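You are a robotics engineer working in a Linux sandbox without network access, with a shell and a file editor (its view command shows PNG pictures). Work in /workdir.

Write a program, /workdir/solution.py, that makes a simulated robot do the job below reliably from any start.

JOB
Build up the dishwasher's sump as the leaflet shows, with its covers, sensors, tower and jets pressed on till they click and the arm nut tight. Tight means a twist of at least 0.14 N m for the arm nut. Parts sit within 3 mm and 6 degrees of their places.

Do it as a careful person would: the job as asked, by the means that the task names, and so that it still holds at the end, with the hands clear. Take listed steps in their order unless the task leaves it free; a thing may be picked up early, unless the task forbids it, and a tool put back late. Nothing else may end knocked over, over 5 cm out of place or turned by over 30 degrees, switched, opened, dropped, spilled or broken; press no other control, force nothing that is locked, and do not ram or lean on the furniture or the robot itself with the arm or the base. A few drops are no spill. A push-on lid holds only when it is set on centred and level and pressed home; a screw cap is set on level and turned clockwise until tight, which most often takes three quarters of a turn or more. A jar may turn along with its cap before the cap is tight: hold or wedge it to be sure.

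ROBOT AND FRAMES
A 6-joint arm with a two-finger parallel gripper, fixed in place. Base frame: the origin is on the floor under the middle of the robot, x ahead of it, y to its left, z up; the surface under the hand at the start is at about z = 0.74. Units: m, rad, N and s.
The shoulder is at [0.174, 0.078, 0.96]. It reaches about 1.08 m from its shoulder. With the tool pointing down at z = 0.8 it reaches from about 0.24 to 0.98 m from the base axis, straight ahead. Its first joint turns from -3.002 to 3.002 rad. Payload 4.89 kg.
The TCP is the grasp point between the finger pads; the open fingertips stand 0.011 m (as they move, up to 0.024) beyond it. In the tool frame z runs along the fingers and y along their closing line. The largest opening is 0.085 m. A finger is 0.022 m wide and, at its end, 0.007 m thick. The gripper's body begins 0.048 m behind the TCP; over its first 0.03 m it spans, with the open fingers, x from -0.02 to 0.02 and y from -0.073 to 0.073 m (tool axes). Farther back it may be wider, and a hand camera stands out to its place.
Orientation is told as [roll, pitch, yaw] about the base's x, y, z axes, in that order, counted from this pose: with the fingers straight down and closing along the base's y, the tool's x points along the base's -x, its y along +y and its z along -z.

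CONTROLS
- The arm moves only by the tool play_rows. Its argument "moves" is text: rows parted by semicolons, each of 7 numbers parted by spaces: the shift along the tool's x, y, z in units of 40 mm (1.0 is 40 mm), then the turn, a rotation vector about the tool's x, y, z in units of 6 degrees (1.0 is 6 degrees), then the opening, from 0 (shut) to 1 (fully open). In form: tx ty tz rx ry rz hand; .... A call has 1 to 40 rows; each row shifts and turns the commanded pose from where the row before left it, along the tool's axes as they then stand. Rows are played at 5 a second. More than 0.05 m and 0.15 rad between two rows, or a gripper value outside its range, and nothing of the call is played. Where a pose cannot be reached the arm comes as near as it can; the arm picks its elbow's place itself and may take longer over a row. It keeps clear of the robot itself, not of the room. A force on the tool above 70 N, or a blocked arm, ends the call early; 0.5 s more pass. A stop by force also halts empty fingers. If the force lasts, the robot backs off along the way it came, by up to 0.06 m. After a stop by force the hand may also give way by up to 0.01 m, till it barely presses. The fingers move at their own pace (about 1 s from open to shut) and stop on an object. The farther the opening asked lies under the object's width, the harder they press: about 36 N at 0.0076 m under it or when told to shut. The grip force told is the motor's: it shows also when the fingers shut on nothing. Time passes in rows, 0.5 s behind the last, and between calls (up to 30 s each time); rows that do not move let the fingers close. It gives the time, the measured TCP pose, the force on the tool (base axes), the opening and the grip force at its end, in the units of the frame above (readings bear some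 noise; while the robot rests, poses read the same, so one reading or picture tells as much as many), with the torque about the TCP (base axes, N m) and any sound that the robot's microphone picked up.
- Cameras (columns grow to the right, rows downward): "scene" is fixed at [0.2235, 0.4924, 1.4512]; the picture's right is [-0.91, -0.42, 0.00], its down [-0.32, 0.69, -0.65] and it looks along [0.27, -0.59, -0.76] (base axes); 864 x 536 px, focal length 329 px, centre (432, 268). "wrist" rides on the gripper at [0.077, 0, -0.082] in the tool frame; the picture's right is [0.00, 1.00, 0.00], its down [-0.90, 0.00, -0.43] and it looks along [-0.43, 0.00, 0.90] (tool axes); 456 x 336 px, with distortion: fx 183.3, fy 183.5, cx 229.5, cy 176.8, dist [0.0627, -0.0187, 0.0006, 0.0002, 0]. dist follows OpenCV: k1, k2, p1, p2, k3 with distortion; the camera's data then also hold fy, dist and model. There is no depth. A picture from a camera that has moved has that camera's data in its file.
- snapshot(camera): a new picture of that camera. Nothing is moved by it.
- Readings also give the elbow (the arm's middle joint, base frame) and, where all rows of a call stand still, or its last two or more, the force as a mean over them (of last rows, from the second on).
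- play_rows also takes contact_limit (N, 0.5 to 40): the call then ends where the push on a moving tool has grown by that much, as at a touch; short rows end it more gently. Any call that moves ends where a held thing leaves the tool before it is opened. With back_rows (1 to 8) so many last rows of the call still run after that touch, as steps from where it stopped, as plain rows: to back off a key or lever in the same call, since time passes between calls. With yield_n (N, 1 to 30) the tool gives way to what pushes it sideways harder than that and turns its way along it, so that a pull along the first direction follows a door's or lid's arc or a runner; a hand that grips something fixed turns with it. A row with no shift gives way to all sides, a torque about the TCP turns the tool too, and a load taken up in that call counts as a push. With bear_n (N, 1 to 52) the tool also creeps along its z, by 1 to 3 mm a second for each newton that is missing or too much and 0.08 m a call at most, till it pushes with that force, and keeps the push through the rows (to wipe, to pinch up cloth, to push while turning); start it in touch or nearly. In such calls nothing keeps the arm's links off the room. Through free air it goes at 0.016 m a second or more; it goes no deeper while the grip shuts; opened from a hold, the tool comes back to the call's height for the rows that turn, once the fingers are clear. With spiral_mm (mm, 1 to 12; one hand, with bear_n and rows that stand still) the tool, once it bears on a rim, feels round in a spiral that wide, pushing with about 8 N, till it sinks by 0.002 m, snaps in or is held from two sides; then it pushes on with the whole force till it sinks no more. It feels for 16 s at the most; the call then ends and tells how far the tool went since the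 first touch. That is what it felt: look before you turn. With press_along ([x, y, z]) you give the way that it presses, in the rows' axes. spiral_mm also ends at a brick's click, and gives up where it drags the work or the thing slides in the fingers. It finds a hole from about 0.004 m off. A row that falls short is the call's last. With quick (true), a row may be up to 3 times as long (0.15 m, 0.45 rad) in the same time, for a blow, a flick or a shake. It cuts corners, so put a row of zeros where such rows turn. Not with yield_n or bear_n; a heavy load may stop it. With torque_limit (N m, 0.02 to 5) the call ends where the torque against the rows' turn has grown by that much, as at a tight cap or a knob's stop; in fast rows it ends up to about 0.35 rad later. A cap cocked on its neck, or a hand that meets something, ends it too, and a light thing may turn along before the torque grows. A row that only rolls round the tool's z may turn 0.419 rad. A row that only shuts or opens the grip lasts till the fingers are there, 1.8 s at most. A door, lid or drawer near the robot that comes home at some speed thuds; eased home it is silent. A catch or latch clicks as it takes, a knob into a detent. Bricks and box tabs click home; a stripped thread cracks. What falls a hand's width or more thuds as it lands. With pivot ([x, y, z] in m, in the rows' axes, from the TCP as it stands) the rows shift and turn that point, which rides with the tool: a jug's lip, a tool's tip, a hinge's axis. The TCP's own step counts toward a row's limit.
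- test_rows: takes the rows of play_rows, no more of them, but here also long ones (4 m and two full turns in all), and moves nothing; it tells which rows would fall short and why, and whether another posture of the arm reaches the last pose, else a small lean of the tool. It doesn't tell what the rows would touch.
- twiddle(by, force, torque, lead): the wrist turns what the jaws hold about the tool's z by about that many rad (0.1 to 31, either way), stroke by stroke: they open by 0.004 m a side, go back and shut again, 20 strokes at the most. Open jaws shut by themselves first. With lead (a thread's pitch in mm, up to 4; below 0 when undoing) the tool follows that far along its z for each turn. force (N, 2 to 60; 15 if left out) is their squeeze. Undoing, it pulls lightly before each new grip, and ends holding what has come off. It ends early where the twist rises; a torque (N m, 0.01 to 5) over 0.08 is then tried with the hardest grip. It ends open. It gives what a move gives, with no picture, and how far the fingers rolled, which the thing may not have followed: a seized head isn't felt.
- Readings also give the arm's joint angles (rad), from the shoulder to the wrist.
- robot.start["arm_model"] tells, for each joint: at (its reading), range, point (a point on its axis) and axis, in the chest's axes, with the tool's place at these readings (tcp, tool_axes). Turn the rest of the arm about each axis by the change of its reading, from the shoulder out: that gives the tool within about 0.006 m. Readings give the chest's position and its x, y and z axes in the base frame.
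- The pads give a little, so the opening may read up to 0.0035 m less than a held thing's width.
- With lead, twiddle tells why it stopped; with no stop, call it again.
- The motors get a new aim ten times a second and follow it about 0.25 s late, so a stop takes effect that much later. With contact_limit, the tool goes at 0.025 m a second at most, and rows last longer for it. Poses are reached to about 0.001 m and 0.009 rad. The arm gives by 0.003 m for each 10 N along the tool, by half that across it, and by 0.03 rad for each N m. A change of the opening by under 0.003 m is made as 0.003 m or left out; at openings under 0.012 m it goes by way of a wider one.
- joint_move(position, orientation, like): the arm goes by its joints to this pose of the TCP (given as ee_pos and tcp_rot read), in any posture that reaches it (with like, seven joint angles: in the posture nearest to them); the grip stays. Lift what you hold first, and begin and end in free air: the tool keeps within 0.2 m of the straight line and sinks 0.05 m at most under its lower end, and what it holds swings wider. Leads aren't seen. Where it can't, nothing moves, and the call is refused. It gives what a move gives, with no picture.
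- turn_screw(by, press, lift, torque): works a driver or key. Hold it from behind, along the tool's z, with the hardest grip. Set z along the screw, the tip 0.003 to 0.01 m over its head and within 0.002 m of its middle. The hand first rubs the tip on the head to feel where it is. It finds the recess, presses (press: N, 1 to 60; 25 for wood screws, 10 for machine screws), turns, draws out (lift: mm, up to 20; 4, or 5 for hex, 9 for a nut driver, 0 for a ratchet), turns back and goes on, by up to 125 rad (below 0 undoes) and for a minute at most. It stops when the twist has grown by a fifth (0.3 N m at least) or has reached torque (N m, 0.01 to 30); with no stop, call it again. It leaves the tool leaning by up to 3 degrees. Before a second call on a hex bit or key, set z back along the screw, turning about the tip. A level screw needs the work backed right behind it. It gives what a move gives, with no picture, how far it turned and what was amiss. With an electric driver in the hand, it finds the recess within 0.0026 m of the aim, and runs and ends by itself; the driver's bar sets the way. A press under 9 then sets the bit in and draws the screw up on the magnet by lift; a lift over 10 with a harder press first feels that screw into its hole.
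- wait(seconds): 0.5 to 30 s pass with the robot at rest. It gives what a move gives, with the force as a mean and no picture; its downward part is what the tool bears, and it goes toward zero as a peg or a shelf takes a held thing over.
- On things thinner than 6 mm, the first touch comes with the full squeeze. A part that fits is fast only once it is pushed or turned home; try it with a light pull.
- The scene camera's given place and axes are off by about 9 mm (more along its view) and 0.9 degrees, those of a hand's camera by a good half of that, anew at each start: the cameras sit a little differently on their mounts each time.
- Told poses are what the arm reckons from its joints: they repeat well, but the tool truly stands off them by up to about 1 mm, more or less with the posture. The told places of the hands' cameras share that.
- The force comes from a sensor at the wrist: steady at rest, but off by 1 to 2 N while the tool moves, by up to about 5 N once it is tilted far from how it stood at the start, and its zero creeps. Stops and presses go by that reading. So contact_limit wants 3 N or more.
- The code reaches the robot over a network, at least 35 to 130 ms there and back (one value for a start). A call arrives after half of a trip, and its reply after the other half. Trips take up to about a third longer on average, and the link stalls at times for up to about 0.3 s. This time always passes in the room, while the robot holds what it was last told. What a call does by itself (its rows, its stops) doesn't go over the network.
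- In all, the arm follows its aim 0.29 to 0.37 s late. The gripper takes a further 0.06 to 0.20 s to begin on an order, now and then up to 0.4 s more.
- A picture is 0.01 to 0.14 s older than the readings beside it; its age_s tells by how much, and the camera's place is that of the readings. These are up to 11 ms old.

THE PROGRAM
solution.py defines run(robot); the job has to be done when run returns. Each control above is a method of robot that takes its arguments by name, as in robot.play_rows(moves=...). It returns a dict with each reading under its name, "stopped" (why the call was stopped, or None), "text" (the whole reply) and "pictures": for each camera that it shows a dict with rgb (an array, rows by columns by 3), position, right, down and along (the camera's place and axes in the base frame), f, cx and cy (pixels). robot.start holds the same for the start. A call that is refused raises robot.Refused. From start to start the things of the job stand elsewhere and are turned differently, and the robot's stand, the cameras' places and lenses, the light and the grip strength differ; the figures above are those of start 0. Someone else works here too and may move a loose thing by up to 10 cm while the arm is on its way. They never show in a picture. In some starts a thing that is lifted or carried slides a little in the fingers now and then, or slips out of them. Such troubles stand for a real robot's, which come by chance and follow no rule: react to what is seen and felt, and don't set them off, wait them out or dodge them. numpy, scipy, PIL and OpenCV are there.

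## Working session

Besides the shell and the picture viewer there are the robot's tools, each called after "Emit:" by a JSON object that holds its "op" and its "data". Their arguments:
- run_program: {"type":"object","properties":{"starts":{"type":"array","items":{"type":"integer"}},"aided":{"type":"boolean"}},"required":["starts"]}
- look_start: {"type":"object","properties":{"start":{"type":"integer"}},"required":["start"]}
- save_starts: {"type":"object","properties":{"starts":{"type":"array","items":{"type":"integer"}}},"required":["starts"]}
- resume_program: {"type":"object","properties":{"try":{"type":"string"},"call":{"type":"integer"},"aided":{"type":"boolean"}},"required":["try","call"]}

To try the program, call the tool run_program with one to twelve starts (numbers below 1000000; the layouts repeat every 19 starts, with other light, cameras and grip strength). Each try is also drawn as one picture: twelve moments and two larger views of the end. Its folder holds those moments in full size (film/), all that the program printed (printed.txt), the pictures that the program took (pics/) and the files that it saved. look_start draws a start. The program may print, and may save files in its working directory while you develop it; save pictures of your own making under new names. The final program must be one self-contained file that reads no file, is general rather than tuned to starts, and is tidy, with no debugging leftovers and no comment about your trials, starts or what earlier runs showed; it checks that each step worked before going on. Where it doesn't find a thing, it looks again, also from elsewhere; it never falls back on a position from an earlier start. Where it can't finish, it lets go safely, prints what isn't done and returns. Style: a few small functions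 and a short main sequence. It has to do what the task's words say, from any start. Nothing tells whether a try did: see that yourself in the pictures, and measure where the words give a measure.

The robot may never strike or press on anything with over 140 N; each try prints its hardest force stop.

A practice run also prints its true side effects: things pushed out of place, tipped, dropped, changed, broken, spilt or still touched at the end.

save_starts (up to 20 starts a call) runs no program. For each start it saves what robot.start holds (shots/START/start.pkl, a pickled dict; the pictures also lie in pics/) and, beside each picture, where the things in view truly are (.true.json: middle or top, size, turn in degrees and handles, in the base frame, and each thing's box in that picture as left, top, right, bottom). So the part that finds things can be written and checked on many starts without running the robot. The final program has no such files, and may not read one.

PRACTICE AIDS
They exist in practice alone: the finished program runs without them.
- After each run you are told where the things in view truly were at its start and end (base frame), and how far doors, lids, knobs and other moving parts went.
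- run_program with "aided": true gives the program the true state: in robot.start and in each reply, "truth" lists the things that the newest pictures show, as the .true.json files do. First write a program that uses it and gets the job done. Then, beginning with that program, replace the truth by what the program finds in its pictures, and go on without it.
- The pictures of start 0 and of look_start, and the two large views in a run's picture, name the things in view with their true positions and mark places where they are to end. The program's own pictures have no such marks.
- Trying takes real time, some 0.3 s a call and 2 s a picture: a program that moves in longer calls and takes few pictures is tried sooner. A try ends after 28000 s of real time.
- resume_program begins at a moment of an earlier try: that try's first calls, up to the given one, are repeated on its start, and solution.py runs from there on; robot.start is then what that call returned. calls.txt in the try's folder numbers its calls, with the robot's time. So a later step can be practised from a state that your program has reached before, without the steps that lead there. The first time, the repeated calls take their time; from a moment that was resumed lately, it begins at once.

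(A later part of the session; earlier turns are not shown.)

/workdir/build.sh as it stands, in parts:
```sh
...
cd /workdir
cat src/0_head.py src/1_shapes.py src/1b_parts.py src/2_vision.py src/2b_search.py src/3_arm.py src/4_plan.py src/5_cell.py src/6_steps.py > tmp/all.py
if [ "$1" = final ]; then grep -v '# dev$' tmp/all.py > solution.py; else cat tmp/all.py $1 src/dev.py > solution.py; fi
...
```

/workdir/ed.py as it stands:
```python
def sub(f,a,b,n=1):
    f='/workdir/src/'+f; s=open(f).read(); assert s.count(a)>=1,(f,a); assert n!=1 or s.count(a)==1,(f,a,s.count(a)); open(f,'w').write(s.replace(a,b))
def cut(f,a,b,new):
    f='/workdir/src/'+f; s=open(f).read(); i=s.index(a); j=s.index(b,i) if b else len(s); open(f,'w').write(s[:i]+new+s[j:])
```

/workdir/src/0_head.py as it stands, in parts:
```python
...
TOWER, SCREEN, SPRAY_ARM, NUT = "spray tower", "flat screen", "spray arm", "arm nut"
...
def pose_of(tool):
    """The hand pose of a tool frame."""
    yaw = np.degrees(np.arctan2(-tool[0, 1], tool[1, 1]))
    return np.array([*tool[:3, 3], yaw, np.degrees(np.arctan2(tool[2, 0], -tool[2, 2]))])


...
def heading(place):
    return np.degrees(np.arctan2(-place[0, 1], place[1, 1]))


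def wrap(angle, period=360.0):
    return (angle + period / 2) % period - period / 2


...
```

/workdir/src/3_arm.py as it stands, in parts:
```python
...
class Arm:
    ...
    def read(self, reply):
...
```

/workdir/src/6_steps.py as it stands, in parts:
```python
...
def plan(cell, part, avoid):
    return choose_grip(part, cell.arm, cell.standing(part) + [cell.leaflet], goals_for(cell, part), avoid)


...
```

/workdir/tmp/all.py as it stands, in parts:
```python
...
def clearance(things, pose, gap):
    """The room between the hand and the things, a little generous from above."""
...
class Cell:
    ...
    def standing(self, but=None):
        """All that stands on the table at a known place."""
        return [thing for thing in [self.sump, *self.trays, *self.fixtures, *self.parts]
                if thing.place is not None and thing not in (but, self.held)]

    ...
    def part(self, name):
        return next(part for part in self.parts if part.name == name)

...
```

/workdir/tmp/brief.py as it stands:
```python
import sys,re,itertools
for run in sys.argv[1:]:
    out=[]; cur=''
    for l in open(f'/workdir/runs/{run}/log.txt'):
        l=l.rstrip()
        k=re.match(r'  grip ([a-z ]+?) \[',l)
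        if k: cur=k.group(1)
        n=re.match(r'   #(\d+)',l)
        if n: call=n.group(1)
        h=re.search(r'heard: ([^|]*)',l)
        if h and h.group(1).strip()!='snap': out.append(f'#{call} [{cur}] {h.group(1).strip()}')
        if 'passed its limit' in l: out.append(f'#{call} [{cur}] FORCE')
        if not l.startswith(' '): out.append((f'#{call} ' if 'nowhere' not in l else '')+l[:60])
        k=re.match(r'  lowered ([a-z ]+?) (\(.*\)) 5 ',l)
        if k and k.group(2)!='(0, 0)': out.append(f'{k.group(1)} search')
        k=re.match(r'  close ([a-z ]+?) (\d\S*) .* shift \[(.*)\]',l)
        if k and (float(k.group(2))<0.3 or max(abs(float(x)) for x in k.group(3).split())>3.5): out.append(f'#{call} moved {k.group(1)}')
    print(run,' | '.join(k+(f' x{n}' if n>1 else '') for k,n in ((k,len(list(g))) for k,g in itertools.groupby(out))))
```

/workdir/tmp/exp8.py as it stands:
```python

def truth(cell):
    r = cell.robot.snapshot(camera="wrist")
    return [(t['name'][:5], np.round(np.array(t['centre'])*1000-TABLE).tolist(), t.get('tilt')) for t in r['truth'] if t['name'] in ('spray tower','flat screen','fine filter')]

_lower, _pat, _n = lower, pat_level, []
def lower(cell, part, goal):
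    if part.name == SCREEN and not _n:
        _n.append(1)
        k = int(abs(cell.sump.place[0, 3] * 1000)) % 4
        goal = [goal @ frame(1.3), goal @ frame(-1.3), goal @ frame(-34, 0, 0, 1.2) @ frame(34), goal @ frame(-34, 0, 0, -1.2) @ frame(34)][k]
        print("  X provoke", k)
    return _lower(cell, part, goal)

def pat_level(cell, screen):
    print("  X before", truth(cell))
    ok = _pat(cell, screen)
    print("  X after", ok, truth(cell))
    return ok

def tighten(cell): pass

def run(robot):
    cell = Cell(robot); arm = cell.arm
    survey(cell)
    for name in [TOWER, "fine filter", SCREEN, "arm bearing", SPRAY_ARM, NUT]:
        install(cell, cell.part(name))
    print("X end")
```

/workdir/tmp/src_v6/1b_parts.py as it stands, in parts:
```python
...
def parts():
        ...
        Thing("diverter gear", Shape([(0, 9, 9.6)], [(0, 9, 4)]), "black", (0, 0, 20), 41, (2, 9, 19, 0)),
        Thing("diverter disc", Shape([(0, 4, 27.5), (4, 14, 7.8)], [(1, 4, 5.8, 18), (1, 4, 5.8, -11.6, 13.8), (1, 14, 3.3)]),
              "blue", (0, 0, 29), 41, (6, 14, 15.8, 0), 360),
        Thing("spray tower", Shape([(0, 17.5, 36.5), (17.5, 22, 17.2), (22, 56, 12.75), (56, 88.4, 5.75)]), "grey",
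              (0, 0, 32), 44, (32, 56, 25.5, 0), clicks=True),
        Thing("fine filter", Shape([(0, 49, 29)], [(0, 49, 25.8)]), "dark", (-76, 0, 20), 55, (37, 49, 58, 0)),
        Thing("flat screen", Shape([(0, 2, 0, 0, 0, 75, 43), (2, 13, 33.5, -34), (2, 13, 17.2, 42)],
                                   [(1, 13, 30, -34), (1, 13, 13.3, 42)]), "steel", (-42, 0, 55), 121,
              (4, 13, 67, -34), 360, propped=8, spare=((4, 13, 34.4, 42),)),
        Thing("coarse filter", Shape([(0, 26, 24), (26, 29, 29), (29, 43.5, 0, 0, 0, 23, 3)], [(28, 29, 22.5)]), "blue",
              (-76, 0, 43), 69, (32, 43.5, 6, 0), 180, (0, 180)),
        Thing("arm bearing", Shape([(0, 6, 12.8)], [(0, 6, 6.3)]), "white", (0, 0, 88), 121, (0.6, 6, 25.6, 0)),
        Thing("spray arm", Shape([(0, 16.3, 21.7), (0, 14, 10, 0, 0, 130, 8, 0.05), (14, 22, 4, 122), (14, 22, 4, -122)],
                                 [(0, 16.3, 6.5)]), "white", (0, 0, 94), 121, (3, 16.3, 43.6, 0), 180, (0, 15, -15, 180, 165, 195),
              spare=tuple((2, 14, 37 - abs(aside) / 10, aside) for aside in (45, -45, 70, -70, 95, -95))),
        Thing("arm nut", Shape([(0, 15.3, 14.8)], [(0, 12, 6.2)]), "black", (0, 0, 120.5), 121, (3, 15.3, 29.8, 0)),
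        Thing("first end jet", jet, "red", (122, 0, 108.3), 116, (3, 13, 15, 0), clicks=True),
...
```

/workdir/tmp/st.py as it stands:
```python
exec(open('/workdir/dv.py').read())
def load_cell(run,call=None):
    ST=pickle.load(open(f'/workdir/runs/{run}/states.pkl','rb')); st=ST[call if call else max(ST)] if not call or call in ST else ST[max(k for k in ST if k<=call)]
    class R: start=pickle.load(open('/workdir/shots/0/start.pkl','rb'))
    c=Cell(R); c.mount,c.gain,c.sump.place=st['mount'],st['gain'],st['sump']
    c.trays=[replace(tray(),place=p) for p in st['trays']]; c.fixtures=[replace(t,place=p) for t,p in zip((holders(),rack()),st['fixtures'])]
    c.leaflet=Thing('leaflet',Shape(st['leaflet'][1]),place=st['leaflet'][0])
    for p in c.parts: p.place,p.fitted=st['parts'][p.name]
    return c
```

Emit:
{"op": "run_program", "data": {"starts": [86,87,91,69,39,42,49,53,54,56,61,63], "aided": true}}

```text
start 86: the program ran to its end; ended at 237 s after 115 calls; force stops 0; side effects: none; picture: runs/028_start86/film.png
truly, at the start (base frame, m): dishwasher sump middle [0.67, 0.33, 0.767], turned -90.0 degrees; check valve middle [0.705, -0.18, 0.753], turned 5.0 degrees; drain rotor middle [0.73, 0.122, 0.758], turned -90.0 degrees; flood float middle [0.624, 0.091, 0.754], turned 114.0 degrees; diverter gear middle [0.818, -0.067, 0.748], turned -90.0 degrees; diverter disc middle [0.818, 0.005, 0.751], turned -90.0 degrees; fine filter middle [0.672, 0.636, 0.768], turned -123.0 degrees; flat screen middle [0.805, 0.59, 0.758], turned -90.0 degrees; coarse filter middle [0.685, 0.548, 0.766], turned -90.0 degrees; arm bearing middle [0.592, 0.65, 0.747], turned -90.0 degrees; short spray arm middle [0.71, 0.718, 0.755],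 turned 0.0 degrees; valve cap middle [0.628, -0.19, 0.75], turned -137.0 degrees; drain cover middle [0.713, 0.039, 0.754], turned 131.0 degrees; float stop middle [0.735, -0.089, 0.751], turned -109.0 degrees; soil sensor middle [0.78, -0.168, 0.753], turned 57.0 degrees; heat probe middle [0.63, -0.125, 0.747], turned 41.0 degrees
truly, at the end (base frame, m): dishwasher sump middle [0.67, 0.33, 0.767], turned -90.0 degrees; check valve middle [0.705, -0.18, 0.753], turned 5.0 degrees; drain rotor middle [0.73, 0.122, 0.758], turned -90.0 degrees; flood float middle [0.624, 0.091, 0.754], turned 114.0 degrees; diverter gear middle [0.818, -0.067, 0.748], turned -90.0 degrees; diverter disc middle [0.818, 0.005, 0.751], turned -90.0 degrees; fine filter middle [0.671, 0.406, 0.785], turned -123.0 degrees; flat screen middle [0.671, 0.374, 0.802], turned -91.0 degrees; coarse filter middle [0.685, 0.548, 0.766], turned -90.0 degrees; short spray arm middle [0.67, 0.331, 0.845], turned 90.0 degrees; valve cap middle [0.628, -0.19, 0.75], turned -137.0 degrees; drain cover middle [0.713, 0.039, 0.754], turned 131.0 degrees; float stop middle [0.735, -0.089, 0.751], turned -109.0 degrees; soil sensor middle [0.78, -0.168, 0.753], turned 57.0 degrees; heat probe middle [0.63, -0.125, 0.747], turned 41.0 degrees; spray tower middle [0.67, 0.33, 0.816], turned -90.0 degrees
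sim 237 wall 920 X end

start 87: the program ran to its end; ended at 233 s after 109 calls; force stops 0; side effects: none; picture: runs/028_start87/film.png
truly, at the start (base frame, m): dishwasher sump middle [0.675, 0.335, 0.767], turned -98.0 degrees; check valve middle [0.71, 0.057, 0.757], turned -105.0 degrees; drain rotor middle [0.779, 0.137, 0.758], turned -109.0 degrees; flood float middle [0.72, 0.123, 0.754], turned 33.0 degrees; diverter gear middle [0.868, -0.067, 0.748], turned -90.0 degrees; diverter disc middle [0.868, 0.005, 0.751], turned -90.0 degrees; fine filter middle [0.735, 0.635, 0.768], turned -90.0 degrees; flat screen middle [0.855, 0.59, 0.758], turned -90.0 degrees; coarse filter middle [0.735, 0.548, 0.766], turned -90.0 degrees; arm bearing middle [0.667, 0.629, 0.747], turned -36.0 degrees; short spray arm middle [0.76, 0.718, 0.755], turned 0.0 degrees; valve cap middle [0.661, -0.009, 0.754], turned 39.0 degrees; drain cover middle [0.78, 0.055, 0.754], turned -90.0 degrees; float stop middle [0.886, -0.157, 0.747], turned 138.0 degrees; soil sensor middle [0.724, -0.172, 0.753], turned 13.0 degrees; heat probe middle [0.73, -0.009, 0.751], turned 60.0 degrees
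truly, at the end (base frame, m): dishwasher sump middle [0.675, 0.335, 0.767], turned -98.0 degrees; check valve middle [0.71, 0.057, 0.757], turned -105.0 degrees; drain rotor middle [0.779, 0.137, 0.758], turned -109.0 degrees; flood float middle [0.72, 0.123, 0.754], turned 33.0 degrees; diverter gear middle [0.868, -0.067, 0.748], turned -90.0 degrees; diverter disc middle [0.868, 0.005, 0.751], turned -90.0 degrees; fine filter middle [0.685, 0.409, 0.785], turned -81.0 degrees; flat screen middle [0.681, 0.377, 0.802], turned -98.0 degrees; coarse filter middle [0.735, 0.548, 0.766], turned -90.0 degrees; short spray arm middle [0.675, 0.336, 0.845], turned 83.0 degrees; valve cap middle [0.661, -0.009, 0.754], turned 39.0 degrees; drain cover middle [0.78, 0.055, 0.754], turned -90.0 degrees; float stop middle [0.886, -0.157, 0.747], turned 138.0 degrees; soil sensor middle [0.724, -0.172, 0.753], turned 13.0 degrees; heat probe middle [0.729, -0.008, 0.751], turned 143.0 degrees; spray tower middle [0.675, 0.335, 0.816], turned -82.0 degrees
sim 232 wall 884 X end

start 91: the program ran to its end; ended at 219 s after 105 calls; force stops 0; side effects: none; picture: runs/028_start91/film.png
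truly, at the start (base frame, m): dishwasher sump middle [0.669, 0.29, 0.767], turned -89.0 degrees; check valve middle [0.863, -0.226, 0.753], turned -82.0 degrees; drain rotor middle [0.776, 0.096, 0.758], turned 10.0 degrees; flood float middle [0.705, 0.065, 0.754], turned -90.0 degrees; diverter gear middle [0.868, -0.117, 0.748], turned -90.0 degrees; diverter disc middle [0.868, -0.045, 0.751], turned -90.0 degrees; fine filter middle [0.735, 0.585, 0.768], turned -90.0 degrees; flat screen middle [0.855, 0.54, 0.758], turned -90.0 degrees; coarse filter middle [0.735, 0.498, 0.766], turned -90.0 degrees; arm bearing middle [0.642, 0.6, 0.747], turned -90.0 degrees; short spray arm middle [0.76, 0.668, 0.755], turned 0.0 degrees; valve cap middle [0.747, -0.241, 0.75], turned -146.0 degrees; drain cover middle [0.78, 0.005, 0.754], turned -90.0 degrees; float stop middle [0.703, -0.177, 0.747], turned 131.0 degrees; soil sensor middle [0.762, -0.102, 0.757], turned 115.0 degrees; heat probe middle [0.695, -0.213, 0.747], turned 178.0 degrees
truly, at the end (base frame, m): dishwasher sump middle [0.669, 0.29, 0.767], turned -89.0 degrees; check valve middle [0.863, -0.226, 0.753], turned -82.0 degrees; drain rotor middle [0.776, 0.096, 0.758], turned 10.0 degrees; flood float middle [0.705, 0.065, 0.754], turned -90.0 degrees; diverter gear middle [0.868, -0.117, 0.748], turned -90.0 degrees; diverter disc middle [0.868, -0.045, 0.751], turned -90.0 degrees; fine filter middle [0.668, 0.366, 0.785], turned -89.0 degrees; flat screen middle [0.668, 0.333, 0.802], turned -89.0 degrees; coarse filter middle [0.735, 0.498, 0.766], turned -90.0 degrees; short spray arm middle [0.669, 0.29, 0.845], turned 92.0 degrees; valve cap middle [0.747, -0.241, 0.75], turned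 -146.0 degrees; drain cover middle [0.78, 0.005, 0.754], turned -90.0 degrees; float stop middle [0.703, -0.177, 0.747], turned 131.0 degrees; soil sensor middle [0.762, -0.102, 0.757], turned 115.0 degrees; heat probe middle [0.695, -0.213, 0.747], turned 178.0 degrees; spray tower middle [0.669, 0.29, 0.816], turned -89.0 degrees
sim 219 wall 827 X end

start 69: the program ran to its end; ended at 222 s after 110 calls; force stops 0; side effects: none; picture: runs/028_start69/film.png
truly, at the start (base frame, m): dishwasher sump middle [0.66, 0.327, 0.767], turned -87.0 degrees; check valve middle [0.608, -0.181, 0.753], turned -131.0 degrees; drain rotor middle [0.715, 0.13, 0.758], turned 97.0 degrees; flood float middle [0.655, 0.115, 0.754], turned -90.0 degrees; diverter gear middle [0.818, -0.067, 0.748], turned -90.0 degrees; diverter disc middle [0.818, 0.005, 0.751], turned -90.0 degrees; fine filter middle [0.685, 0.635, 0.768], turned -90.0 degrees; flat screen middle [0.805, 0.59, 0.758], turned -90.0 degrees; coarse filter middle [0.685, 0.548, 0.766], turned -90.0 degrees; arm bearing middle [0.605, 0.545, 0.747], turned -68.0 degrees; short spray arm middle [0.71, 0.718, 0.755], turned 0.0 degrees; valve cap middle [0.685, -0.192, 0.75], turned -96.0 degrees; drain cover middle [0.721, 0.057, 0.754], turned 145.0 degrees; float stop middle [0.711, -0.012, 0.751], turned 107.0 degrees; soil sensor middle [0.799, -0.159, 0.753], turned -77.0 degrees; heat probe middle [0.743, -0.138, 0.747], turned -93.0 degrees
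truly, at the end (base frame, m): dishwasher sump middle [0.66, 0.327, 0.767], turned -87.0 degrees; check valve middle [0.608, -0.181, 0.753], turned -131.0 degrees; drain rotor middle [0.715, 0.13, 0.758], turned 97.0 degrees; flood float middle [0.655, 0.115, 0.754], turned -90.0 degrees; diverter gear middle [0.818, -0.067, 0.748], turned -90.0 degrees; diverter disc middle [0.818, 0.005, 0.751], turned -90.0 degrees; fine filter middle [0.656, 0.403, 0.785], turned -87.0 degrees; flat screen middle [0.658, 0.37, 0.802], turned -88.0 degrees; coarse filter middle [0.685, 0.548, 0.766], turned -90.0 degrees; short spray arm middle [0.659, 0.327, 0.845], turned 94.0 degrees; valve cap middle [0.685, -0.192, 0.75], turned -96.0 degrees; drain cover middle [0.721, 0.057, 0.754], turned 145.0 degrees; float stop middle [0.711, -0.012, 0.751], turned 107.0 degrees; soil sensor middle [0.799, -0.159, 0.753], turned -77.0 degrees; heat probe middle [0.743, -0.138, 0.747], turned -93.0 degrees; spray tower middle [0.66, 0.327, 0.816], turned -87.0 degrees
sim 222 wall 836 X end

start 39: the program ran to its end; ended at 231 s after 115 calls; force stops 0; side effects: none; picture: runs/028_start39/film.png
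truly, at the start (base frame, m): dishwasher sump middle [0.742, 0.284, 0.767], turned -85.0 degrees; check valve middle [0.78, -0.035, 0.757], turned -139.0 degrees; drain rotor middle [0.816, 0.085, 0.758], turned 19.0 degrees; flood float middle [0.755, 0.065, 0.754], turned -90.0 degrees; diverter gear middle [0.918, -0.117, 0.748], turned -90.0 degrees; diverter disc middle [0.918, -0.045, 0.751], turned -90.0 degrees; fine filter middle [0.785, 0.585, 0.768], turned -90.0 degrees; flat screen middle [0.905, 0.54, 0.758], turned -90.0 degrees; coarse filter middle [0.785, 0.498, 0.766], turned -90.0 degrees; arm bearing middle [0.718, 0.597, 0.747], turned 76.0 degrees; short spray arm middle [0.81, 0.668, 0.755], turned 0.0 degrees; valve cap middle [0.91, -0.205, 0.75], turned 49.0 degrees; drain cover middle [0.83, 0.005, 0.754], turned -90.0 degrees; float stop middle [0.854, -0.205, 0.747], turned -148.0 degrees; soil sensor middle [0.726, -0.054, 0.757], turned -134.0 degrees; heat probe middle [0.793, -0.072, 0.751], turned -91.0 degrees
truly, at the end (base frame, m): dishwasher sump middle [0.742, 0.284, 0.767], turned -85.0 degrees; check valve middle [0.78, -0.035, 0.757], turned -139.0 degrees; drain rotor middle [0.816, 0.085, 0.758], turned 19.0 degrees; flood float middle [0.755, 0.065, 0.754], turned -90.0 degrees; diverter gear middle [0.918, -0.117, 0.748], turned -90.0 degrees; diverter disc middle [0.918, -0.045, 0.751], turned -90.0 degrees; fine filter middle [0.736, 0.359, 0.785], turned -85.0 degrees; flat screen middle [0.74, 0.326, 0.802], turned -86.0 degrees; coarse filter middle [0.785, 0.498, 0.766], turned -90.0 degrees; short spray arm middle [0.743, 0.284, 0.845], turned 95.0 degrees; valve cap middle [0.91, -0.205, 0.75], turned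 49.0 degrees; drain cover middle [0.83, 0.005, 0.754], turned -90.0 degrees; soil sensor middle [0.726, -0.054, 0.757], turned -134.0 degrees; heat probe middle [0.79, -0.072, 0.751], turned 175.0 degrees; spray tower middle [0.742, 0.284, 0.816], turned -85.0 degrees; arm nut middle [0.742, 0.284, 0.868], turned 164.0 degrees
sim 231 wall 905 X end

start 42: the program ran to its end; ended at 1048 s after 370 calls; force stops 0; side effects: none; picture: runs/028_start42/film.png
truly, at the start (base frame, m): dishwasher sump middle [0.628, 0.384, 0.767], turned -93.0 degrees; check valve middle [0.629, 0.069, 0.757], turned -119.0 degrees; drain rotor middle [0.73, 0.172, 0.758], turned -90.0 degrees; flood float middle [0.603, 0.165, 0.754], turned 102.0 degrees; diverter gear middle [0.818, -0.017, 0.748], turned -90.0 degrees; diverter disc middle [0.818, 0.055, 0.751], turned -90.0 degrees; fine filter middle [0.685, 0.685, 0.768], turned -90.0 degrees; flat screen middle [0.805, 0.64, 0.758], turned -90.0 degrees; coarse filter middle [0.685, 0.598, 0.766], turned -90.0 degrees; arm bearing middle [0.628, 0.566, 0.747], turned 9.0 degrees; short spray arm middle [0.71, 0.768, 0.755], turned 0.0 degrees; valve cap middle [0.701, -0.103, 0.75], turned -30.0 degrees; drain cover middle [0.73, 0.105, 0.754], turned -90.0 degrees; float stop middle [0.62, -0.008, 0.751], turned -177.0 degrees; soil sensor middle [0.698, -0.002, 0.757], turned -53.0 degrees; heat probe middle [0.621, -0.081, 0.747], turned -46.0 degrees
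truly, at the end (base frame, m): dishwasher sump middle [0.628, 0.384, 0.767], turned -93.0 degrees; flood float middle [0.603, 0.165, 0.754], turned 102.0 degrees; fine filter middle [0.631, 0.459, 0.785], turned -94.0 degrees; flat screen middle [0.628, 0.43, 0.82], turned -92.0 degrees; coarse filter middle [0.685, 0.598, 0.766], turned -90.0 degrees; arm bearing middle [0.628, 0.566, 0.747], turned 9.0 degrees; short spray arm middle [0.71, 0.768, 0.755], turned 0.0 degrees; spray tower middle [0.628, 0.384, 0.816], turned -92.0 degrees; arm nut middle [0.581, 0.603, 0.751], turned 86.0 degrees; end jet middle [0.563, 0.218, 0.746], turned -134.0 degrees; blue filter tray middle [0.71, 0.68, 0.746], turned -90.0 degrees
sim 1048 wall 3114 Traceback (most recent call last):
<run_path>.Failure: the flat screen could not be fitted

start 49: the program ran to its end; ended at 244 s after 111 calls; force stops 0; side effects: none; picture: runs/028_start49/film.png
truly, at the start (base frame, m): dishwasher sump middle [0.675, 0.335, 0.767], turned -98.0 degrees; check valve middle [0.71, 0.057, 0.757], turned -105.0 degrees; drain rotor middle [0.779, 0.137, 0.758], turned -109.0 degrees; flood float middle [0.72, 0.123, 0.754], turned 33.0 degrees; diverter gear middle [0.868, -0.067, 0.748], turned -90.0 degrees; diverter disc middle [0.868, 0.005, 0.751], turned -90.0 degrees; fine filter middle [0.735, 0.635, 0.768], turned -90.0 degrees; flat screen middle [0.855, 0.59, 0.758], turned -90.0 degrees; coarse filter middle [0.735, 0.548, 0.766], turned -90.0 degrees; arm bearing middle [0.667, 0.629, 0.747], turned -36.0 degrees; short spray arm middle [0.76, 0.718, 0.755], turned 0.0 degrees; valve cap middle [0.661, -0.009, 0.754], turned 39.0 degrees; drain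 cover middle [0.78, 0.055, 0.754], turned -90.0 degrees; float stop middle [0.886, -0.157, 0.747], turned 138.0 degrees; soil sensor middle [0.724, -0.172, 0.753], turned 13.0 degrees; heat probe middle [0.73, -0.009, 0.751], turned 60.0 degrees
truly, at the end (base frame, m): dishwasher sump middle [0.675, 0.335, 0.767], turned -98.0 degrees; check valve middle [0.71, 0.057, 0.757], turned -105.0 degrees; drain rotor middle [0.779, 0.137, 0.758], turned -109.0 degrees; flood float middle [0.72, 0.123, 0.754], turned 33.0 degrees; diverter gear middle [0.868, -0.067, 0.748], turned -90.0 degrees; diverter disc middle [0.868, 0.005, 0.751], turned -90.0 degrees; fine filter middle [0.686, 0.41, 0.785], turned -83.0 degrees; flat screen middle [0.682, 0.377, 0.802], turned -98.0 degrees; coarse filter middle [0.735, 0.548, 0.766], turned -90.0 degrees; short spray arm middle [0.675, 0.335, 0.845], turned 84.0 degrees; valve cap middle [0.661, -0.009, 0.754], turned 39.0 degrees; drain cover middle [0.78, 0.055, 0.754], turned -90.0 degrees; float stop middle [0.886, -0.157, 0.747], turned 138.0 degrees; soil sensor middle [0.724, -0.172, 0.753], turned 13.0 degrees; heat probe middle [0.729, -0.008, 0.751], turned 143.0 degrees; spray tower middle [0.675, 0.334, 0.816], turned -81.0 degrees
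sim 244 wall 940 X end

start 53: the program ran to its end; ended at 230 s after 111 calls; force stops 0; side effects: none; picture: runs/028_start53/film.png
truly, at the start (base frame, m): dishwasher sump middle [0.669, 0.29, 0.767], turned -89.0 degrees; check valve middle [0.863, -0.226, 0.753], turned -82.0 degrees; drain rotor middle [0.776, 0.096, 0.758], turned 10.0 degrees; flood float middle [0.705, 0.065, 0.754], turned -90.0 degrees; diverter gear middle [0.868, -0.117, 0.748], turned -90.0 degrees; diverter disc middle [0.868, -0.045, 0.751], turned -90.0 degrees; fine filter middle [0.735, 0.585, 0.768], turned -90.0 degrees; flat screen middle [0.855, 0.54, 0.758], turned -90.0 degrees; coarse filter middle [0.735, 0.498, 0.766], turned -90.0 degrees; arm bearing middle [0.642, 0.6, 0.747], turned -90.0 degrees; short spray arm middle [0.76, 0.668, 0.755], turned 0.0 degrees; valve cap middle [0.747, -0.241, 0.75], turned -146.0 degrees; drain cover middle [0.78, 0.005, 0.754], turned -90.0 degrees; float stop middle [0.703, -0.177, 0.747], turned 131.0 degrees; soil sensor middle [0.762, -0.102, 0.757], turned 115.0 degrees; heat probe middle [0.695, -0.213, 0.747], turned 178.0 degrees
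truly, at the end (base frame, m): dishwasher sump middle [0.669, 0.29, 0.767], turned -89.0 degrees; check valve middle [0.863, -0.226, 0.753], turned -82.0 degrees; drain rotor middle [0.776, 0.096, 0.758], turned 10.0 degrees; flood float middle [0.705, 0.065, 0.754], turned -90.0 degrees; diverter gear middle [0.868, -0.117, 0.748], turned -90.0 degrees; diverter disc middle [0.868, -0.045, 0.751], turned -90.0 degrees; fine filter middle [0.668, 0.365, 0.785], turned -89.0 degrees; flat screen middle [0.668, 0.332, 0.802], turned -89.0 degrees; coarse filter middle [0.735, 0.498, 0.766], turned -90.0 degrees; short spray arm middle [0.668, 0.29, 0.845], turned 92.0 degrees; valve cap middle [0.747, -0.241, 0.75], turned -146.0 degrees; drain cover middle [0.78, 0.005, 0.754], turned -90.0 degrees; float stop middle [0.703, -0.177, 0.747], turned 131.0 degrees; soil sensor middle [0.762, -0.102, 0.757], turned 115.0 degrees; heat probe middle [0.695, -0.213, 0.747], turned 178.0 degrees; spray tower middle [0.669, 0.29, 0.816], turned -93.0 degrees
sim 230 wall 847 X end

start 54: the program ran to its end; ended at 229 s after 112 calls; force stops 0; side effects: none; picture: runs/028_start54/film.png
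truly, at the start (base frame, m): dishwasher sump middle [0.717, 0.336, 0.767], turned -90.0 degrees; check valve middle [0.656, -0.018, 0.757], turned 68.0 degrees; drain rotor middle [0.768, 0.131, 0.758], turned -17.0 degrees; flood float middle [0.713, 0.136, 0.754], turned 81.0 degrees; diverter gear middle [0.868, -0.067, 0.748], turned -90.0 degrees; diverter disc middle [0.868, 0.005, 0.751], turned -90.0 degrees; fine filter middle [0.712, 0.629, 0.768], turned 84.0 degrees; flat screen middle [0.855, 0.59, 0.758], turned -90.0 degrees; coarse filter middle [0.735, 0.548, 0.766], turned -90.0 degrees; arm bearing middle [0.665, 0.533, 0.747], turned 64.0 degrees; short spray arm middle [0.76, 0.718, 0.755], turned 0.0 degrees; valve cap middle [0.68, -0.122, 0.75], turned 27.0 degrees; drain cover middle [0.764, 0.01, 0.754], turned 164.0 degrees; float stop middle [0.758, -0.047, 0.751], turned 1.0 degrees; soil sensor middle [0.754, -0.123, 0.753], turned -160.0 degrees; heat probe middle [0.713, -0.201, 0.747], turned -96.0 degrees
truly, at the end (base frame, m): dishwasher sump middle [0.717, 0.336, 0.767], turned -90.0 degrees; check valve middle [0.656, -0.018, 0.757], turned 68.0 degrees; drain rotor middle [0.768, 0.131, 0.758], turned -17.0 degrees; flood float middle [0.713, 0.136, 0.754], turned 81.0 degrees; diverter gear middle [0.868, -0.067, 0.748], turned -90.0 degrees; diverter disc middle [0.868, 0.005, 0.751], turned -90.0 degrees; fine filter middle [0.717, 0.412, 0.785], turned 82.0 degrees; flat screen middle [0.717, 0.379, 0.802], turned -91.0 degrees; coarse filter middle [0.735, 0.548, 0.766], turned -90.0 degrees; short spray arm middle [0.717, 0.336, 0.845], turned 90.0 degrees; valve cap middle [0.68, -0.122, 0.75], turned 27.0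 degrees; drain cover middle [0.764, 0.01, 0.754], turned 164.0 degrees; float stop middle [0.758, -0.047, 0.751], turned 1.0 degrees; soil sensor middle [0.754, -0.123, 0.753], turned -160.0 degrees; heat probe middle [0.713, -0.201, 0.747], turned -96.0 degrees; spray tower middle [0.717, 0.336, 0.816], turned -90.0 degrees
sim 229 wall 855 X end

start 56: the program ran to its end; ended at 210 s after 103 calls; force stops 0; side effects: none; picture: runs/028_start56/film.png
truly, at the start (base frame, m): dishwasher sump middle [0.699, 0.335, 0.767], turned -83.0 degrees; check valve middle [0.695, -0.136, 0.753], turned 87.0 degrees; drain rotor middle [0.762, 0.109, 0.758], turned 155.0 degrees; flood float middle [0.705, 0.115, 0.754], turned -90.0 degrees; diverter gear middle [0.868, -0.067, 0.748], turned -90.0 degrees; diverter disc middle [0.868, 0.005, 0.751], turned -90.0 degrees; fine filter middle [0.701, 0.647, 0.768], turned -90.0 degrees; flat screen middle [0.855, 0.59, 0.758], turned -90.0 degrees; coarse filter middle [0.748, 0.549, 0.766], turned -6.0 degrees; arm bearing middle [0.642, 0.65, 0.747], turned -90.0 degrees; short spray arm middle [0.76, 0.718, 0.755], turned 0.0 degrees; valve cap middle [0.748, -0.053, 0.754], turned -120.0 degrees; drain cover middle [0.78, 0.055, 0.754], turned -90.0 degrees; float stop middle [0.811, -0.186, 0.747], turned 25.0 degrees; soil sensor middle [0.786, -0.005, 0.757], turned 100.0 degrees; heat probe middle [0.753, -0.169, 0.747], turned -67.0 degrees
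truly, at the end (base frame, m): dishwasher sump middle [0.699, 0.335, 0.767], turned -83.0 degrees; check valve middle [0.695, -0.136, 0.753], turned 87.0 degrees; drain rotor middle [0.762, 0.109, 0.758], turned 155.0 degrees; flood float middle [0.705, 0.115, 0.754], turned -90.0 degrees; diverter gear middle [0.868, -0.067, 0.748], turned -90.0 degrees; diverter disc middle [0.868, 0.005, 0.751], turned -90.0 degrees; fine filter middle [0.689, 0.409, 0.785], turned -97.0 degrees; flat screen middle [0.694, 0.376, 0.802], turned -83.0 degrees; coarse filter middle [0.748, 0.549, 0.766], turned -6.0 degrees; short spray arm middle [0.698, 0.335, 0.845], turned 98.0 degrees; valve cap middle [0.748, -0.053, 0.754], turned -120.0 degrees; drain cover middle [0.78, 0.055, 0.754], turned -90.0 degrees; float stop middle [0.811, -0.186, 0.747], turned 25.0 degrees; soil sensor middle [0.786, -0.005, 0.757], turned 100.0 degrees; heat probe middle [0.753, -0.169, 0.747], turned -67.0 degrees; spray tower middle [0.699, 0.335, 0.816], turned -82.0 degrees
sim 210 wall 799 X end

start 61: the program ran to its end; ended at 232 s after 117 calls; force stops 0; side effects: none; picture: runs/028_start61/film.png
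truly, at the start (base frame, m): dishwasher sump middle [0.628, 0.384, 0.767], turned -93.0 degrees; check valve middle [0.629, 0.069, 0.757], turned -119.0 degrees; drain rotor middle [0.73, 0.172, 0.758], turned -90.0 degrees; flood float middle [0.603, 0.165, 0.754], turned 102.0 degrees; diverter gear middle [0.818, -0.017, 0.748], turned -90.0 degrees; diverter disc middle [0.818, 0.055, 0.751], turned -90.0 degrees; fine filter middle [0.685, 0.685, 0.768], turned -90.0 degrees; flat screen middle [0.805, 0.64, 0.758], turned -90.0 degrees; coarse filter middle [0.685, 0.598, 0.766], turned -90.0 degrees; arm bearing middle [0.628, 0.566, 0.747], turned 9.0 degrees; short spray arm middle [0.71, 0.768, 0.755], turned 0.0 degrees; valve cap middle [0.701, -0.103, 0.75], turned -30.0 degrees; drain cover middle [0.73, 0.105, 0.754], turned -90.0 degrees; float stop middle [0.62, -0.008, 0.751], turned -177.0 degrees; soil sensor middle [0.698, -0.002, 0.757], turned -53.0 degrees; heat probe middle [0.621, -0.081, 0.747], turned -46.0 degrees
truly, at the end (base frame, m): dishwasher sump middle [0.628, 0.384, 0.767], turned -93.0 degrees; check valve middle [0.629, 0.069, 0.757], turned -120.0 degrees; drain rotor middle [0.73, 0.172, 0.758], turned -90.0 degrees; flood float middle [0.603, 0.165, 0.754], turned 102.0 degrees; diverter gear middle [0.818, -0.017, 0.748], turned -90.0 degrees; diverter disc middle [0.818, 0.055, 0.751], turned -90.0 degrees; fine filter middle [0.632, 0.459, 0.785], turned -92.0 degrees; flat screen middle [0.631, 0.426, 0.802], turned -93.0 degrees; coarse filter middle [0.685, 0.598, 0.766], turned -90.0 degrees; short spray arm middle [0.629, 0.384, 0.845], turned 88.0 degrees; valve cap middle [0.701, -0.103, 0.75], turned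 -30.0 degrees; drain cover middle [0.73, 0.105, 0.754], turned -90.0 degrees; float stop middle [0.62, -0.008, 0.751], turned -177.0 degrees; soil sensor middle [0.698, -0.002, 0.757], turned -54.0 degrees; heat probe middle [0.621, -0.081, 0.747], turned -46.0 degrees; spray tower middle [0.628, 0.384, 0.816], turned -93.0 degrees
sim 232 wall 893 X end

start 63: the program ran to its end; ended at 206 s after 101 calls; force stops 0; side effects: none; picture: runs/028_start63/film.png
truly, at the start (base frame, m): dishwasher sump middle [0.668, 0.279, 0.767], turned 12.0 degrees; check valve middle [0.78, -0.06, 0.757], turned -90.0 degrees; drain rotor middle [0.78, 0.072, 0.758], turned -90.0 degrees; flood float middle [0.654, 0.052, 0.754], turned 175.0 degrees; diverter gear middle [0.868, -0.117, 0.748], turned -90.0 degrees; diverter disc middle [0.868, -0.045, 0.751], turned -90.0 degrees; fine filter middle [0.735, 0.585, 0.768], turned -90.0 degrees; flat screen middle [0.855, 0.54, 0.758], turned -90.0 degrees; coarse filter middle [0.735, 0.498, 0.766], turned -90.0 degrees; arm bearing middle [0.626, 0.589, 0.747], turned -46.0 degrees; short spray arm middle [0.76, 0.668, 0.755], turned 0.0 degrees; valve cap middle [0.753, -0.114, 0.754], turned -40.0 degrees; drain cover middle [0.78, 0.005, 0.754], turned -90.0 degrees; float stop middle [0.67, -0.046, 0.751], turned 81.0 degrees; soil sensor middle [0.689, -0.109, 0.757], turned 54.0 degrees; heat probe middle [0.815, -0.241, 0.747], turned -146.0 degrees
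truly, at the end (base frame, m): dishwasher sump middle [0.668, 0.279, 0.767], turned 12.0 degrees; check valve middle [0.78, -0.06, 0.757], turned -90.0 degrees; drain rotor middle [0.78, 0.072, 0.758], turned -90.0 degrees; flood float middle [0.654, 0.052, 0.754], turned 175.0 degrees; diverter gear middle [0.868, -0.117, 0.748], turned -90.0 degrees; diverter disc middle [0.868, -0.045, 0.751], turned -90.0 degrees; fine filter middle [0.594, 0.263, 0.785], turned -93.0 degrees; flat screen middle [0.626, 0.27, 0.802], turned 11.0 degrees; coarse filter middle [0.735, 0.498, 0.766], turned -90.0 degrees; short spray arm middle [0.669, 0.279, 0.845], turned 12.0 degrees; valve cap middle [0.753, -0.114, 0.754], turned -40.0 degrees; drain cover middle [0.78, 0.005, 0.754], turned -90.0 degrees; float stop middle [0.67, -0.046, 0.751], turned 81.0 degrees; soil sensor middle [0.689, -0.109, 0.757], turned 54.0 degrees; heat probe middle [0.815, -0.241, 0.747], turned -146.0 degrees; spray tower middle [0.668, 0.279, 0.816], turned -93.0 degrees
sim 206 wall 744 X end
```

```bash
cd /workdir; for r in runs/028_*; do echo "== $r $(grep 'X provoke' $r/log.txt) | low: $(grep 'lowered flat' $r/log.txt | awk '{printf "%s ", $NF}' | cut -c1-150)"; grep -h "X before\|patted\|X after" $r/log.txt | sed "s/('fine [^)]*), //; s/, ('spray.*//" | tr '\n' ' ' | cut -c1-420; echo; echo "  $(grep -h '  miss' $r/log.txt | tr '\n' ' ') $(grep -h 'seated arm nut' $r/log.txt)"; done; python tmp/brief.py $(cd runs; ls -d 028_*) | cut -c1-900
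```

```text
== runs/028_start39   X provoke 0 | low: 29.5 13.5 12.4 14.0 13.6 12.3 14.0 13.6 11.2 
  X before [('flat ', [740.0, 327.0, 77.0], 14)   patted 4 0.5 [-0.3 -0.2  0.3] 5.3   X after True [('flat ', [739.0, 326.0, 62.0], 0) 

    miss [0.1 0.7]   miss [ 0.2 -0.3]    seated arm nut 0.4 [-0.1 -1.3 -0. ] 0
== runs/028_start42   X provoke 1 | low: 13.3 11.2 11.2 
  X before [('flat ', [630.0, 430.0, 79.0], 15)   patted 4 33.2 [0.7 0.3 1.3] 5.3   patted 6 29.8 [ 0.2 -3.1  2.8] 5.3   patted 9 28.2 [ 1.1 -2.9  1.9] 5.3   patted 12 28.0 [ 0.7 -2.8  1.7] 5.3   X after False [('flat ', [628.0, 430.0, 80.0], 17) 

   
== runs/028_start49   X provoke 1 | low: 2.0 
  X before [('flat ', [681.0, 379.0, 62.0], 0)]   patted 4 0.1 [-0.8 -0.8  1.1] 5.3   X after True [('flat ', [681.0, 378.0, 62.0], 0)] 

    miss [0.  0.1]    seated arm nut 0.43 [-0.2  0.   0. ] 0
== runs/028_start53   X provoke 2 | low: 14.0 11.1 9.1 
  X before [('flat ', [668.0, 332.0, 76.0], 10)]   patted 4 0.2 [0.3 0.2 0.9] 5.3   X after True [('flat ', [668.0, 332.0, 62.0], 0)] 

    miss [-0.1 -0.1]    seated arm nut 0.43 [-0.6  0.2 -0. ] 0
== runs/028_start54   X provoke 3 | low: 1.8 
  X before [('flat ', [717.0, 379.0, 62.0], 0)]   patted 4 -0.5 [-0.4 -0.2  0. ] 5.3   X after True [('flat ', [717.0, 379.0, 62.0], 0)] 

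    miss [-0.2 -0.3]    seated arm nut 0.39 [-0.5 -0.5 -0. ] 0
== runs/028_start56   X provoke 3 | low: 17.4 11.1 11.1 
  X before [('flat ', [695.0, 378.0, 79.0], 16)]   patted 4 0.0 [-0.1 -0.1 -0.3] 5.3   X after True [('flat ', [694.0, 376.0, 62.0], 0)] 

    miss [-0.1 -0.1]    seated arm nut 0.44 [-0.5  0.3  0. ] 0
== runs/028_start61   X provoke 3 | low: 21.6 10.4 10.4 
  X before [('flat ', [631.0, 428.0, 79.0], 15)]   patted 4 0.6 [0.5 0.5 0.9] 5.3   X after True [('flat ', [631.0, 426.0, 62.0], 0)] 

    miss [-0.4  0.2]   miss [-0.4  0.2]   miss [ 0.3 -0.4]   miss [ 0.3 -0.4]   miss [0.1 0.3]    seated arm nut 0.51 [ 0.1 -0.  -0. ] 0
== runs/028_start63   X provoke 3 | low: 1.3 
  X before [('flat ', [626.0, 270.0, 62.0], 0)]   patted 4 0.1 [0.5 0.3 0.5] 5.3   X after True [('flat ', [626.0, 270.0, 62.0], 0)] 

    miss [-0.1  0.2]    seated arm nut 0.41 [-0.2  0.2  0. ] 0
== runs/028_start69   X provoke 0 | low: 1.1 
  X before [('flat ', [658.0, 370.0, 62.0], 0)]   patted 4 0.5 [ 0.3 -0.3  0.8] 5.3   X after True [('flat ', [658.0, 370.0, 62.0], 0)] 

    miss [0.1 0.3]    seated arm nut 0.35 [-0.1 -1.  -0. ] 0
== runs/028_start86   X provoke 3 | low: 1.3 
  X before [('flat ', [671.0, 374.0, 62.0], 0)]   patted 4 0.6 [ 0.5 -0.3  0.5] 5.3   X after True [('flat ', [671.0, 374.0, 62.0], 0)] 

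    miss [ 0.3 -0.3]    seated arm nut 0.32 [ 0.3 -0.7 -0. ] 0
== runs/028_start87   X provoke 3 | low: 19.4 11.5 11.3 
  X before [('flat ', [682.0, 379.0, 79.0], 16)]   patted 4 0.0 [-0.1 -0.1  0.4] 5.3   X after True [('flat ', [681.0, 377.0, 62.0], 0) 

    miss [-0.1  0.4]   miss [ 0.6 -0.2]   miss [-0.3  0.2]    seated arm nut 0.46 [-0.1 -0.1 -0. ] 0
== runs/028_start91   X provoke 2 | low: 7.9 2.1 
  X before [('flat ', [668.0, 333.0, 62.0], 0)]   patted 4 0.2 [-0.8 -0.2  2.4] 5.3   X after True [('flat ', [668.0, 333.0, 62.0], 0)] 

    miss [0.2 0.8]   miss [ 0.1 -0.7]   miss [-0.4  0.2]   miss [-0.4  0.2]   miss [ 0.9 -0.2]    seated arm nut 0.41 [-0.3 -0.   0. ] 0
028_start39 flat screen search x2 | #115 X end
028_start42 #80 flat screen: it does not lie level | #86 moved flat screen | flat screen: it is nowhere to be seen x11 | #370 Traceback (most recent call last): | #370 <run_path>.Failure: the flat screen could not be fitted
028_start49 #98 [arm nut] pop | #111 X end
028_start53 #111 X end
028_start54 #112 X end
028_start56 #39 moved fine filter | #103 X end
028_start61 #117 X end
028_start63 #101 X end
028_start69 #110 X end
028_start86 #24 moved spray tower | arm bearing search | #115 X end
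028_start87 #109 X end
028_start91 #105 X end
```

```bash
cd /workdir && cat > tmp/t.py <<'E'
exec(open('/workdir/tmp/st.py').read())
import os
done=set()
for run in sorted(os.listdir('runs'))[::-1]:
    if run[:3] not in ('027','025','021'): continue
    L=open(f'runs/{run}/log.txt').read(); m=re.findall(r'#(\d+) snapshot\n  close flat',L); lay=int(run[9:])%19
    if not m or lay in done: continue
    done.add(lay)
    c=load_cell(run,int(m[0])); sc=c.part(SCREEN); out=''
    for sk in ((75,90,105),(60,75,90,105,120)):
        sc.skews=tuple(s*k for k in sk for s in (1,-1))
        g=plan(c,sc,[])
        if g is None: out+=' NONE'; continue
        put=pose_of(g.goal@np.linalg.inv(g.hold))
        out+=f' | rel {wrap(g.pose[3]-heading(sc.place)):.0f} {g.pose.round()} home {g.home} put {put.round()} room {clearance(c.standing(sc),put,73):.1f}'
    print(lay,run,out)
E
python tmp/t.py; sed -n '/grip arm nut/,/seated arm nut/p' runs/028_start49/log.txt | cut -c1-160
```

```text
15 027_start91  | rel 105 [855. 574.  33.  15. -20.] home True put [667. 366.  76.  16. -20.] room 1.6 | rel 105 [855. 574.  33.  15. -20.] home True put [667. 366.  76.  16. -20.] room 1.6
14 027_start90  | rel 75 [802. 525.  32. -15. -10.] home True put [650. 305.  75. -24. -10.] room 5.8 | rel 75 [802. 525.  32. -15. -10.] home True put [650. 305.  75. -24. -10.] room 5.8
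13 027_start89  | rel 90 [801. 572.  32.  -0. -10.] home True put [644. 352.  75.  -0. -10.] room 3.7 | rel 90 [801. 572.  32.  -0. -10.] home True put [644. 352.  75.  -0. -10.] room 3.7
12 027_start88  | rel 90 [799. 622.  33.  -0. -20.] home True put [648. 401.  76.   3. -20.] room 5.2 | rel 90 [799. 622.  33.  -0. -20.] home True put [648. 401.  76.   3. -20.] room 5.2
11 027_start87  | rel -90 [854. 623.  34. 180.  40.] home True put [683. 411.  77. 172.  40.] room 5.4 | rel -90 [854. 623.  34. 180.  40.] home True put [683. 411.  77. 172.  40.] room 5.4
10 027_start86  | rel 90 [798. 624.  33.  -0. -20.] home True put [662. 407.  76.   0. -20.] room 5.2 | rel 90 [798. 624.  33.  -0. -20.] home True put [662. 407.  76.   0. -20.] room 5.2
9 027_start85  | rel -105 [894. 473.  33. 165.  20.] home True put [748. 105.  76. -14.  20.] room 5.6 | rel -105 [894. 473.  33. 165.  20.] home True put [748. 105.  76. -14.  20.] room 5.6
8 027_start84  | rel 75 [854. 475.  32. -15. -10.] home True put [687. 256.  75. -19. -10.] room 5.8 | rel 75 [854. 475.  32. -15. -10.] home True put [687. 256.  75. -19. -10.] room 5.8
7 027_start83  | rel 75 [853. 473.  32. -15. -10.] home True put [ 730.  183.   75. -117.  -10.] room 5.8 | rel 75 [853. 473.  32. -15. -10.] home True put [ 730.  183.   75. -117.  -10.] room 5.8
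6 027_start82  | rel 105 [854. 576.  33.  16. -20.] home True put [594. 264.  76. 118. -20.] room 1.6 | rel 105 [854. 576.  33.  16. -20.] home True put [594. 264.  76. 118. -20.] room 1.6
5 027_start81  | rel 90 [803. 572.  32.   0. -10.] home True put [661. 348.  75.   4. -10.] room 3.1 | rel 90 [803. 572.  32.   0. -10.] home True put [661. 348.  75.   4. -10.] room 3.1
3 027_start60  | rel 90 [855. 524.  33.   0. -20.] home True put [691. 317.  76.   4. -20.] room 4.7 | rel 90 [855. 524.  33.   0. -20.] home True put [691. 317.  76.   4. -20.] room 4.7
4 025_start61  | rel -90 [804. 673.  34. 180.  40.] home True put [630. 460.  77. 177.  40.] room 5.4 | rel -90 [804. 673.  34. 180.  40.] home True put [630. 460.  77. 177.  40.] room 5.4
2 025_start59  | rel 90 [800. 479.  33.   1.   0.] home True put [662. 264.  76.  -5.   0.] room 3.1 | rel 90 [800. 479.  33.   1.   0.] home True put [662. 264.  76.  -5.   0.] room 3.1
1 025_start58  | rel 90 [899. 573.  34.  -0. -40.] home True put [729. 359.  77.   5. -40.] room 5.5 | rel 90 [899. 573.  34.  -0. -40.] home True put [729. 359.  77.   5. -40.] room 5.5
0 025_start57  | rel 90 [805. 472.  33.   0.   0.] home True put [644. 257.  76.   3.   0.] room 3.1 | rel 90 [805. 472.  33.   0.   0.] home True put [644. 257.  76.   3.   0.] room 3.1
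18 021_start56  | rel -90 [853. 623.  34. 180.  40.] home True put [ 687.  409.   77. -173.   40.] room 5.4 | rel -90 [853. 623.  34. 180.  40.] home True put [ 687.  409.   77. -173.   40.] room 5.4
17 021_start55  | rel 90 [802. 573.  32.   0. -10.] home True put [626. 360.  75.   4. -10.] room 3.1 | rel 90 [802. 573.  32.   0. -10.] home True put [626. 360.  75.   4. -10.] room 3.1
16 021_start54  | rel -90 [854. 623.  34. 180.  40.] home True put [715. 411.  77. 180.  40.] room 5.4 | rel -90 [854. 623.  34. 180.  40.] home True put [715. 411.  77. 180.  40.] room 5.4
  grip arm nut [658.2 526.5  30.3 -75.    0. ] 43 True [675. 333. 147. 172.   0.] [ 0.   0.  26.3] 0
   #92 t210 w770 play n1  p(657.4 526.7 54.2) y-75 l0 F[-0.3, 0.3, 0.7] T0.020 g41.8/0 
   #93 t212 w777 play n7 {'contact_limit': 6} p(658.2 526.2 30.0) y-75 l0 F[-0.2, 0.0, 0.3] T0.000 g41.8/0 
   #94 t213 w783 play n1  p(658.0 526.1 29.8) y-75 l-0 F[-0.2, 1.0, 1.4] T0.010 g29.5/43 
   #95 t222 w822 play n37  p(674.8 333.5 158.0) y172 l0 F[0.4, 0.8, 0.9] T0.010 g29.5/43 
   #96 snapshot
  hold arm nut 0.35 0.39 1 0
  sump 0.35 [0.2 0.3] -0.04
   #97 t223 w829 play n2  p(674.9 333.7 159.5) y172 l0 F[0.1, 0.2, 0.6] T0.010 g29.5/43 
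   #98 t226 w840 play n7  p(674.9 333.7 148.4) y172 l0 F[-0.9, 1.7, 0.6] T0.000 g30.1/43 heard: pop
  miss [0.  0.1]
   #99 t227 w846 play n1  p(674.9 333.8 148.4) y172 l-0 F[-0.1, 0.7, 0.6] T0.010 g36.3/0 heard: snap
   #100 t229 w851 play n4  p(674.9 333.8 173.4) y172 l-0 F[0.0, 0.1, -0.1] T0.000 g36.3/0 
   #101 snapshot
  seated arm nut 0.43 [-0.2  0.   0. ] 0
```

```bash
cd /workdir && python - <<'E'
from ed import *
sub('1b_parts.py','(4, 13, 67, -34), 360, propped=8, spare=((4, 13, 34.4, 42),)),','(4, 13, 67, -34), 360, (90, 75, 105, -90, -75, -105), propped=8, spare=((4, 13, 34.4, 42),)),')
E
./build.sh tmp/exp8.py
```

```text
1810 solution.py
```

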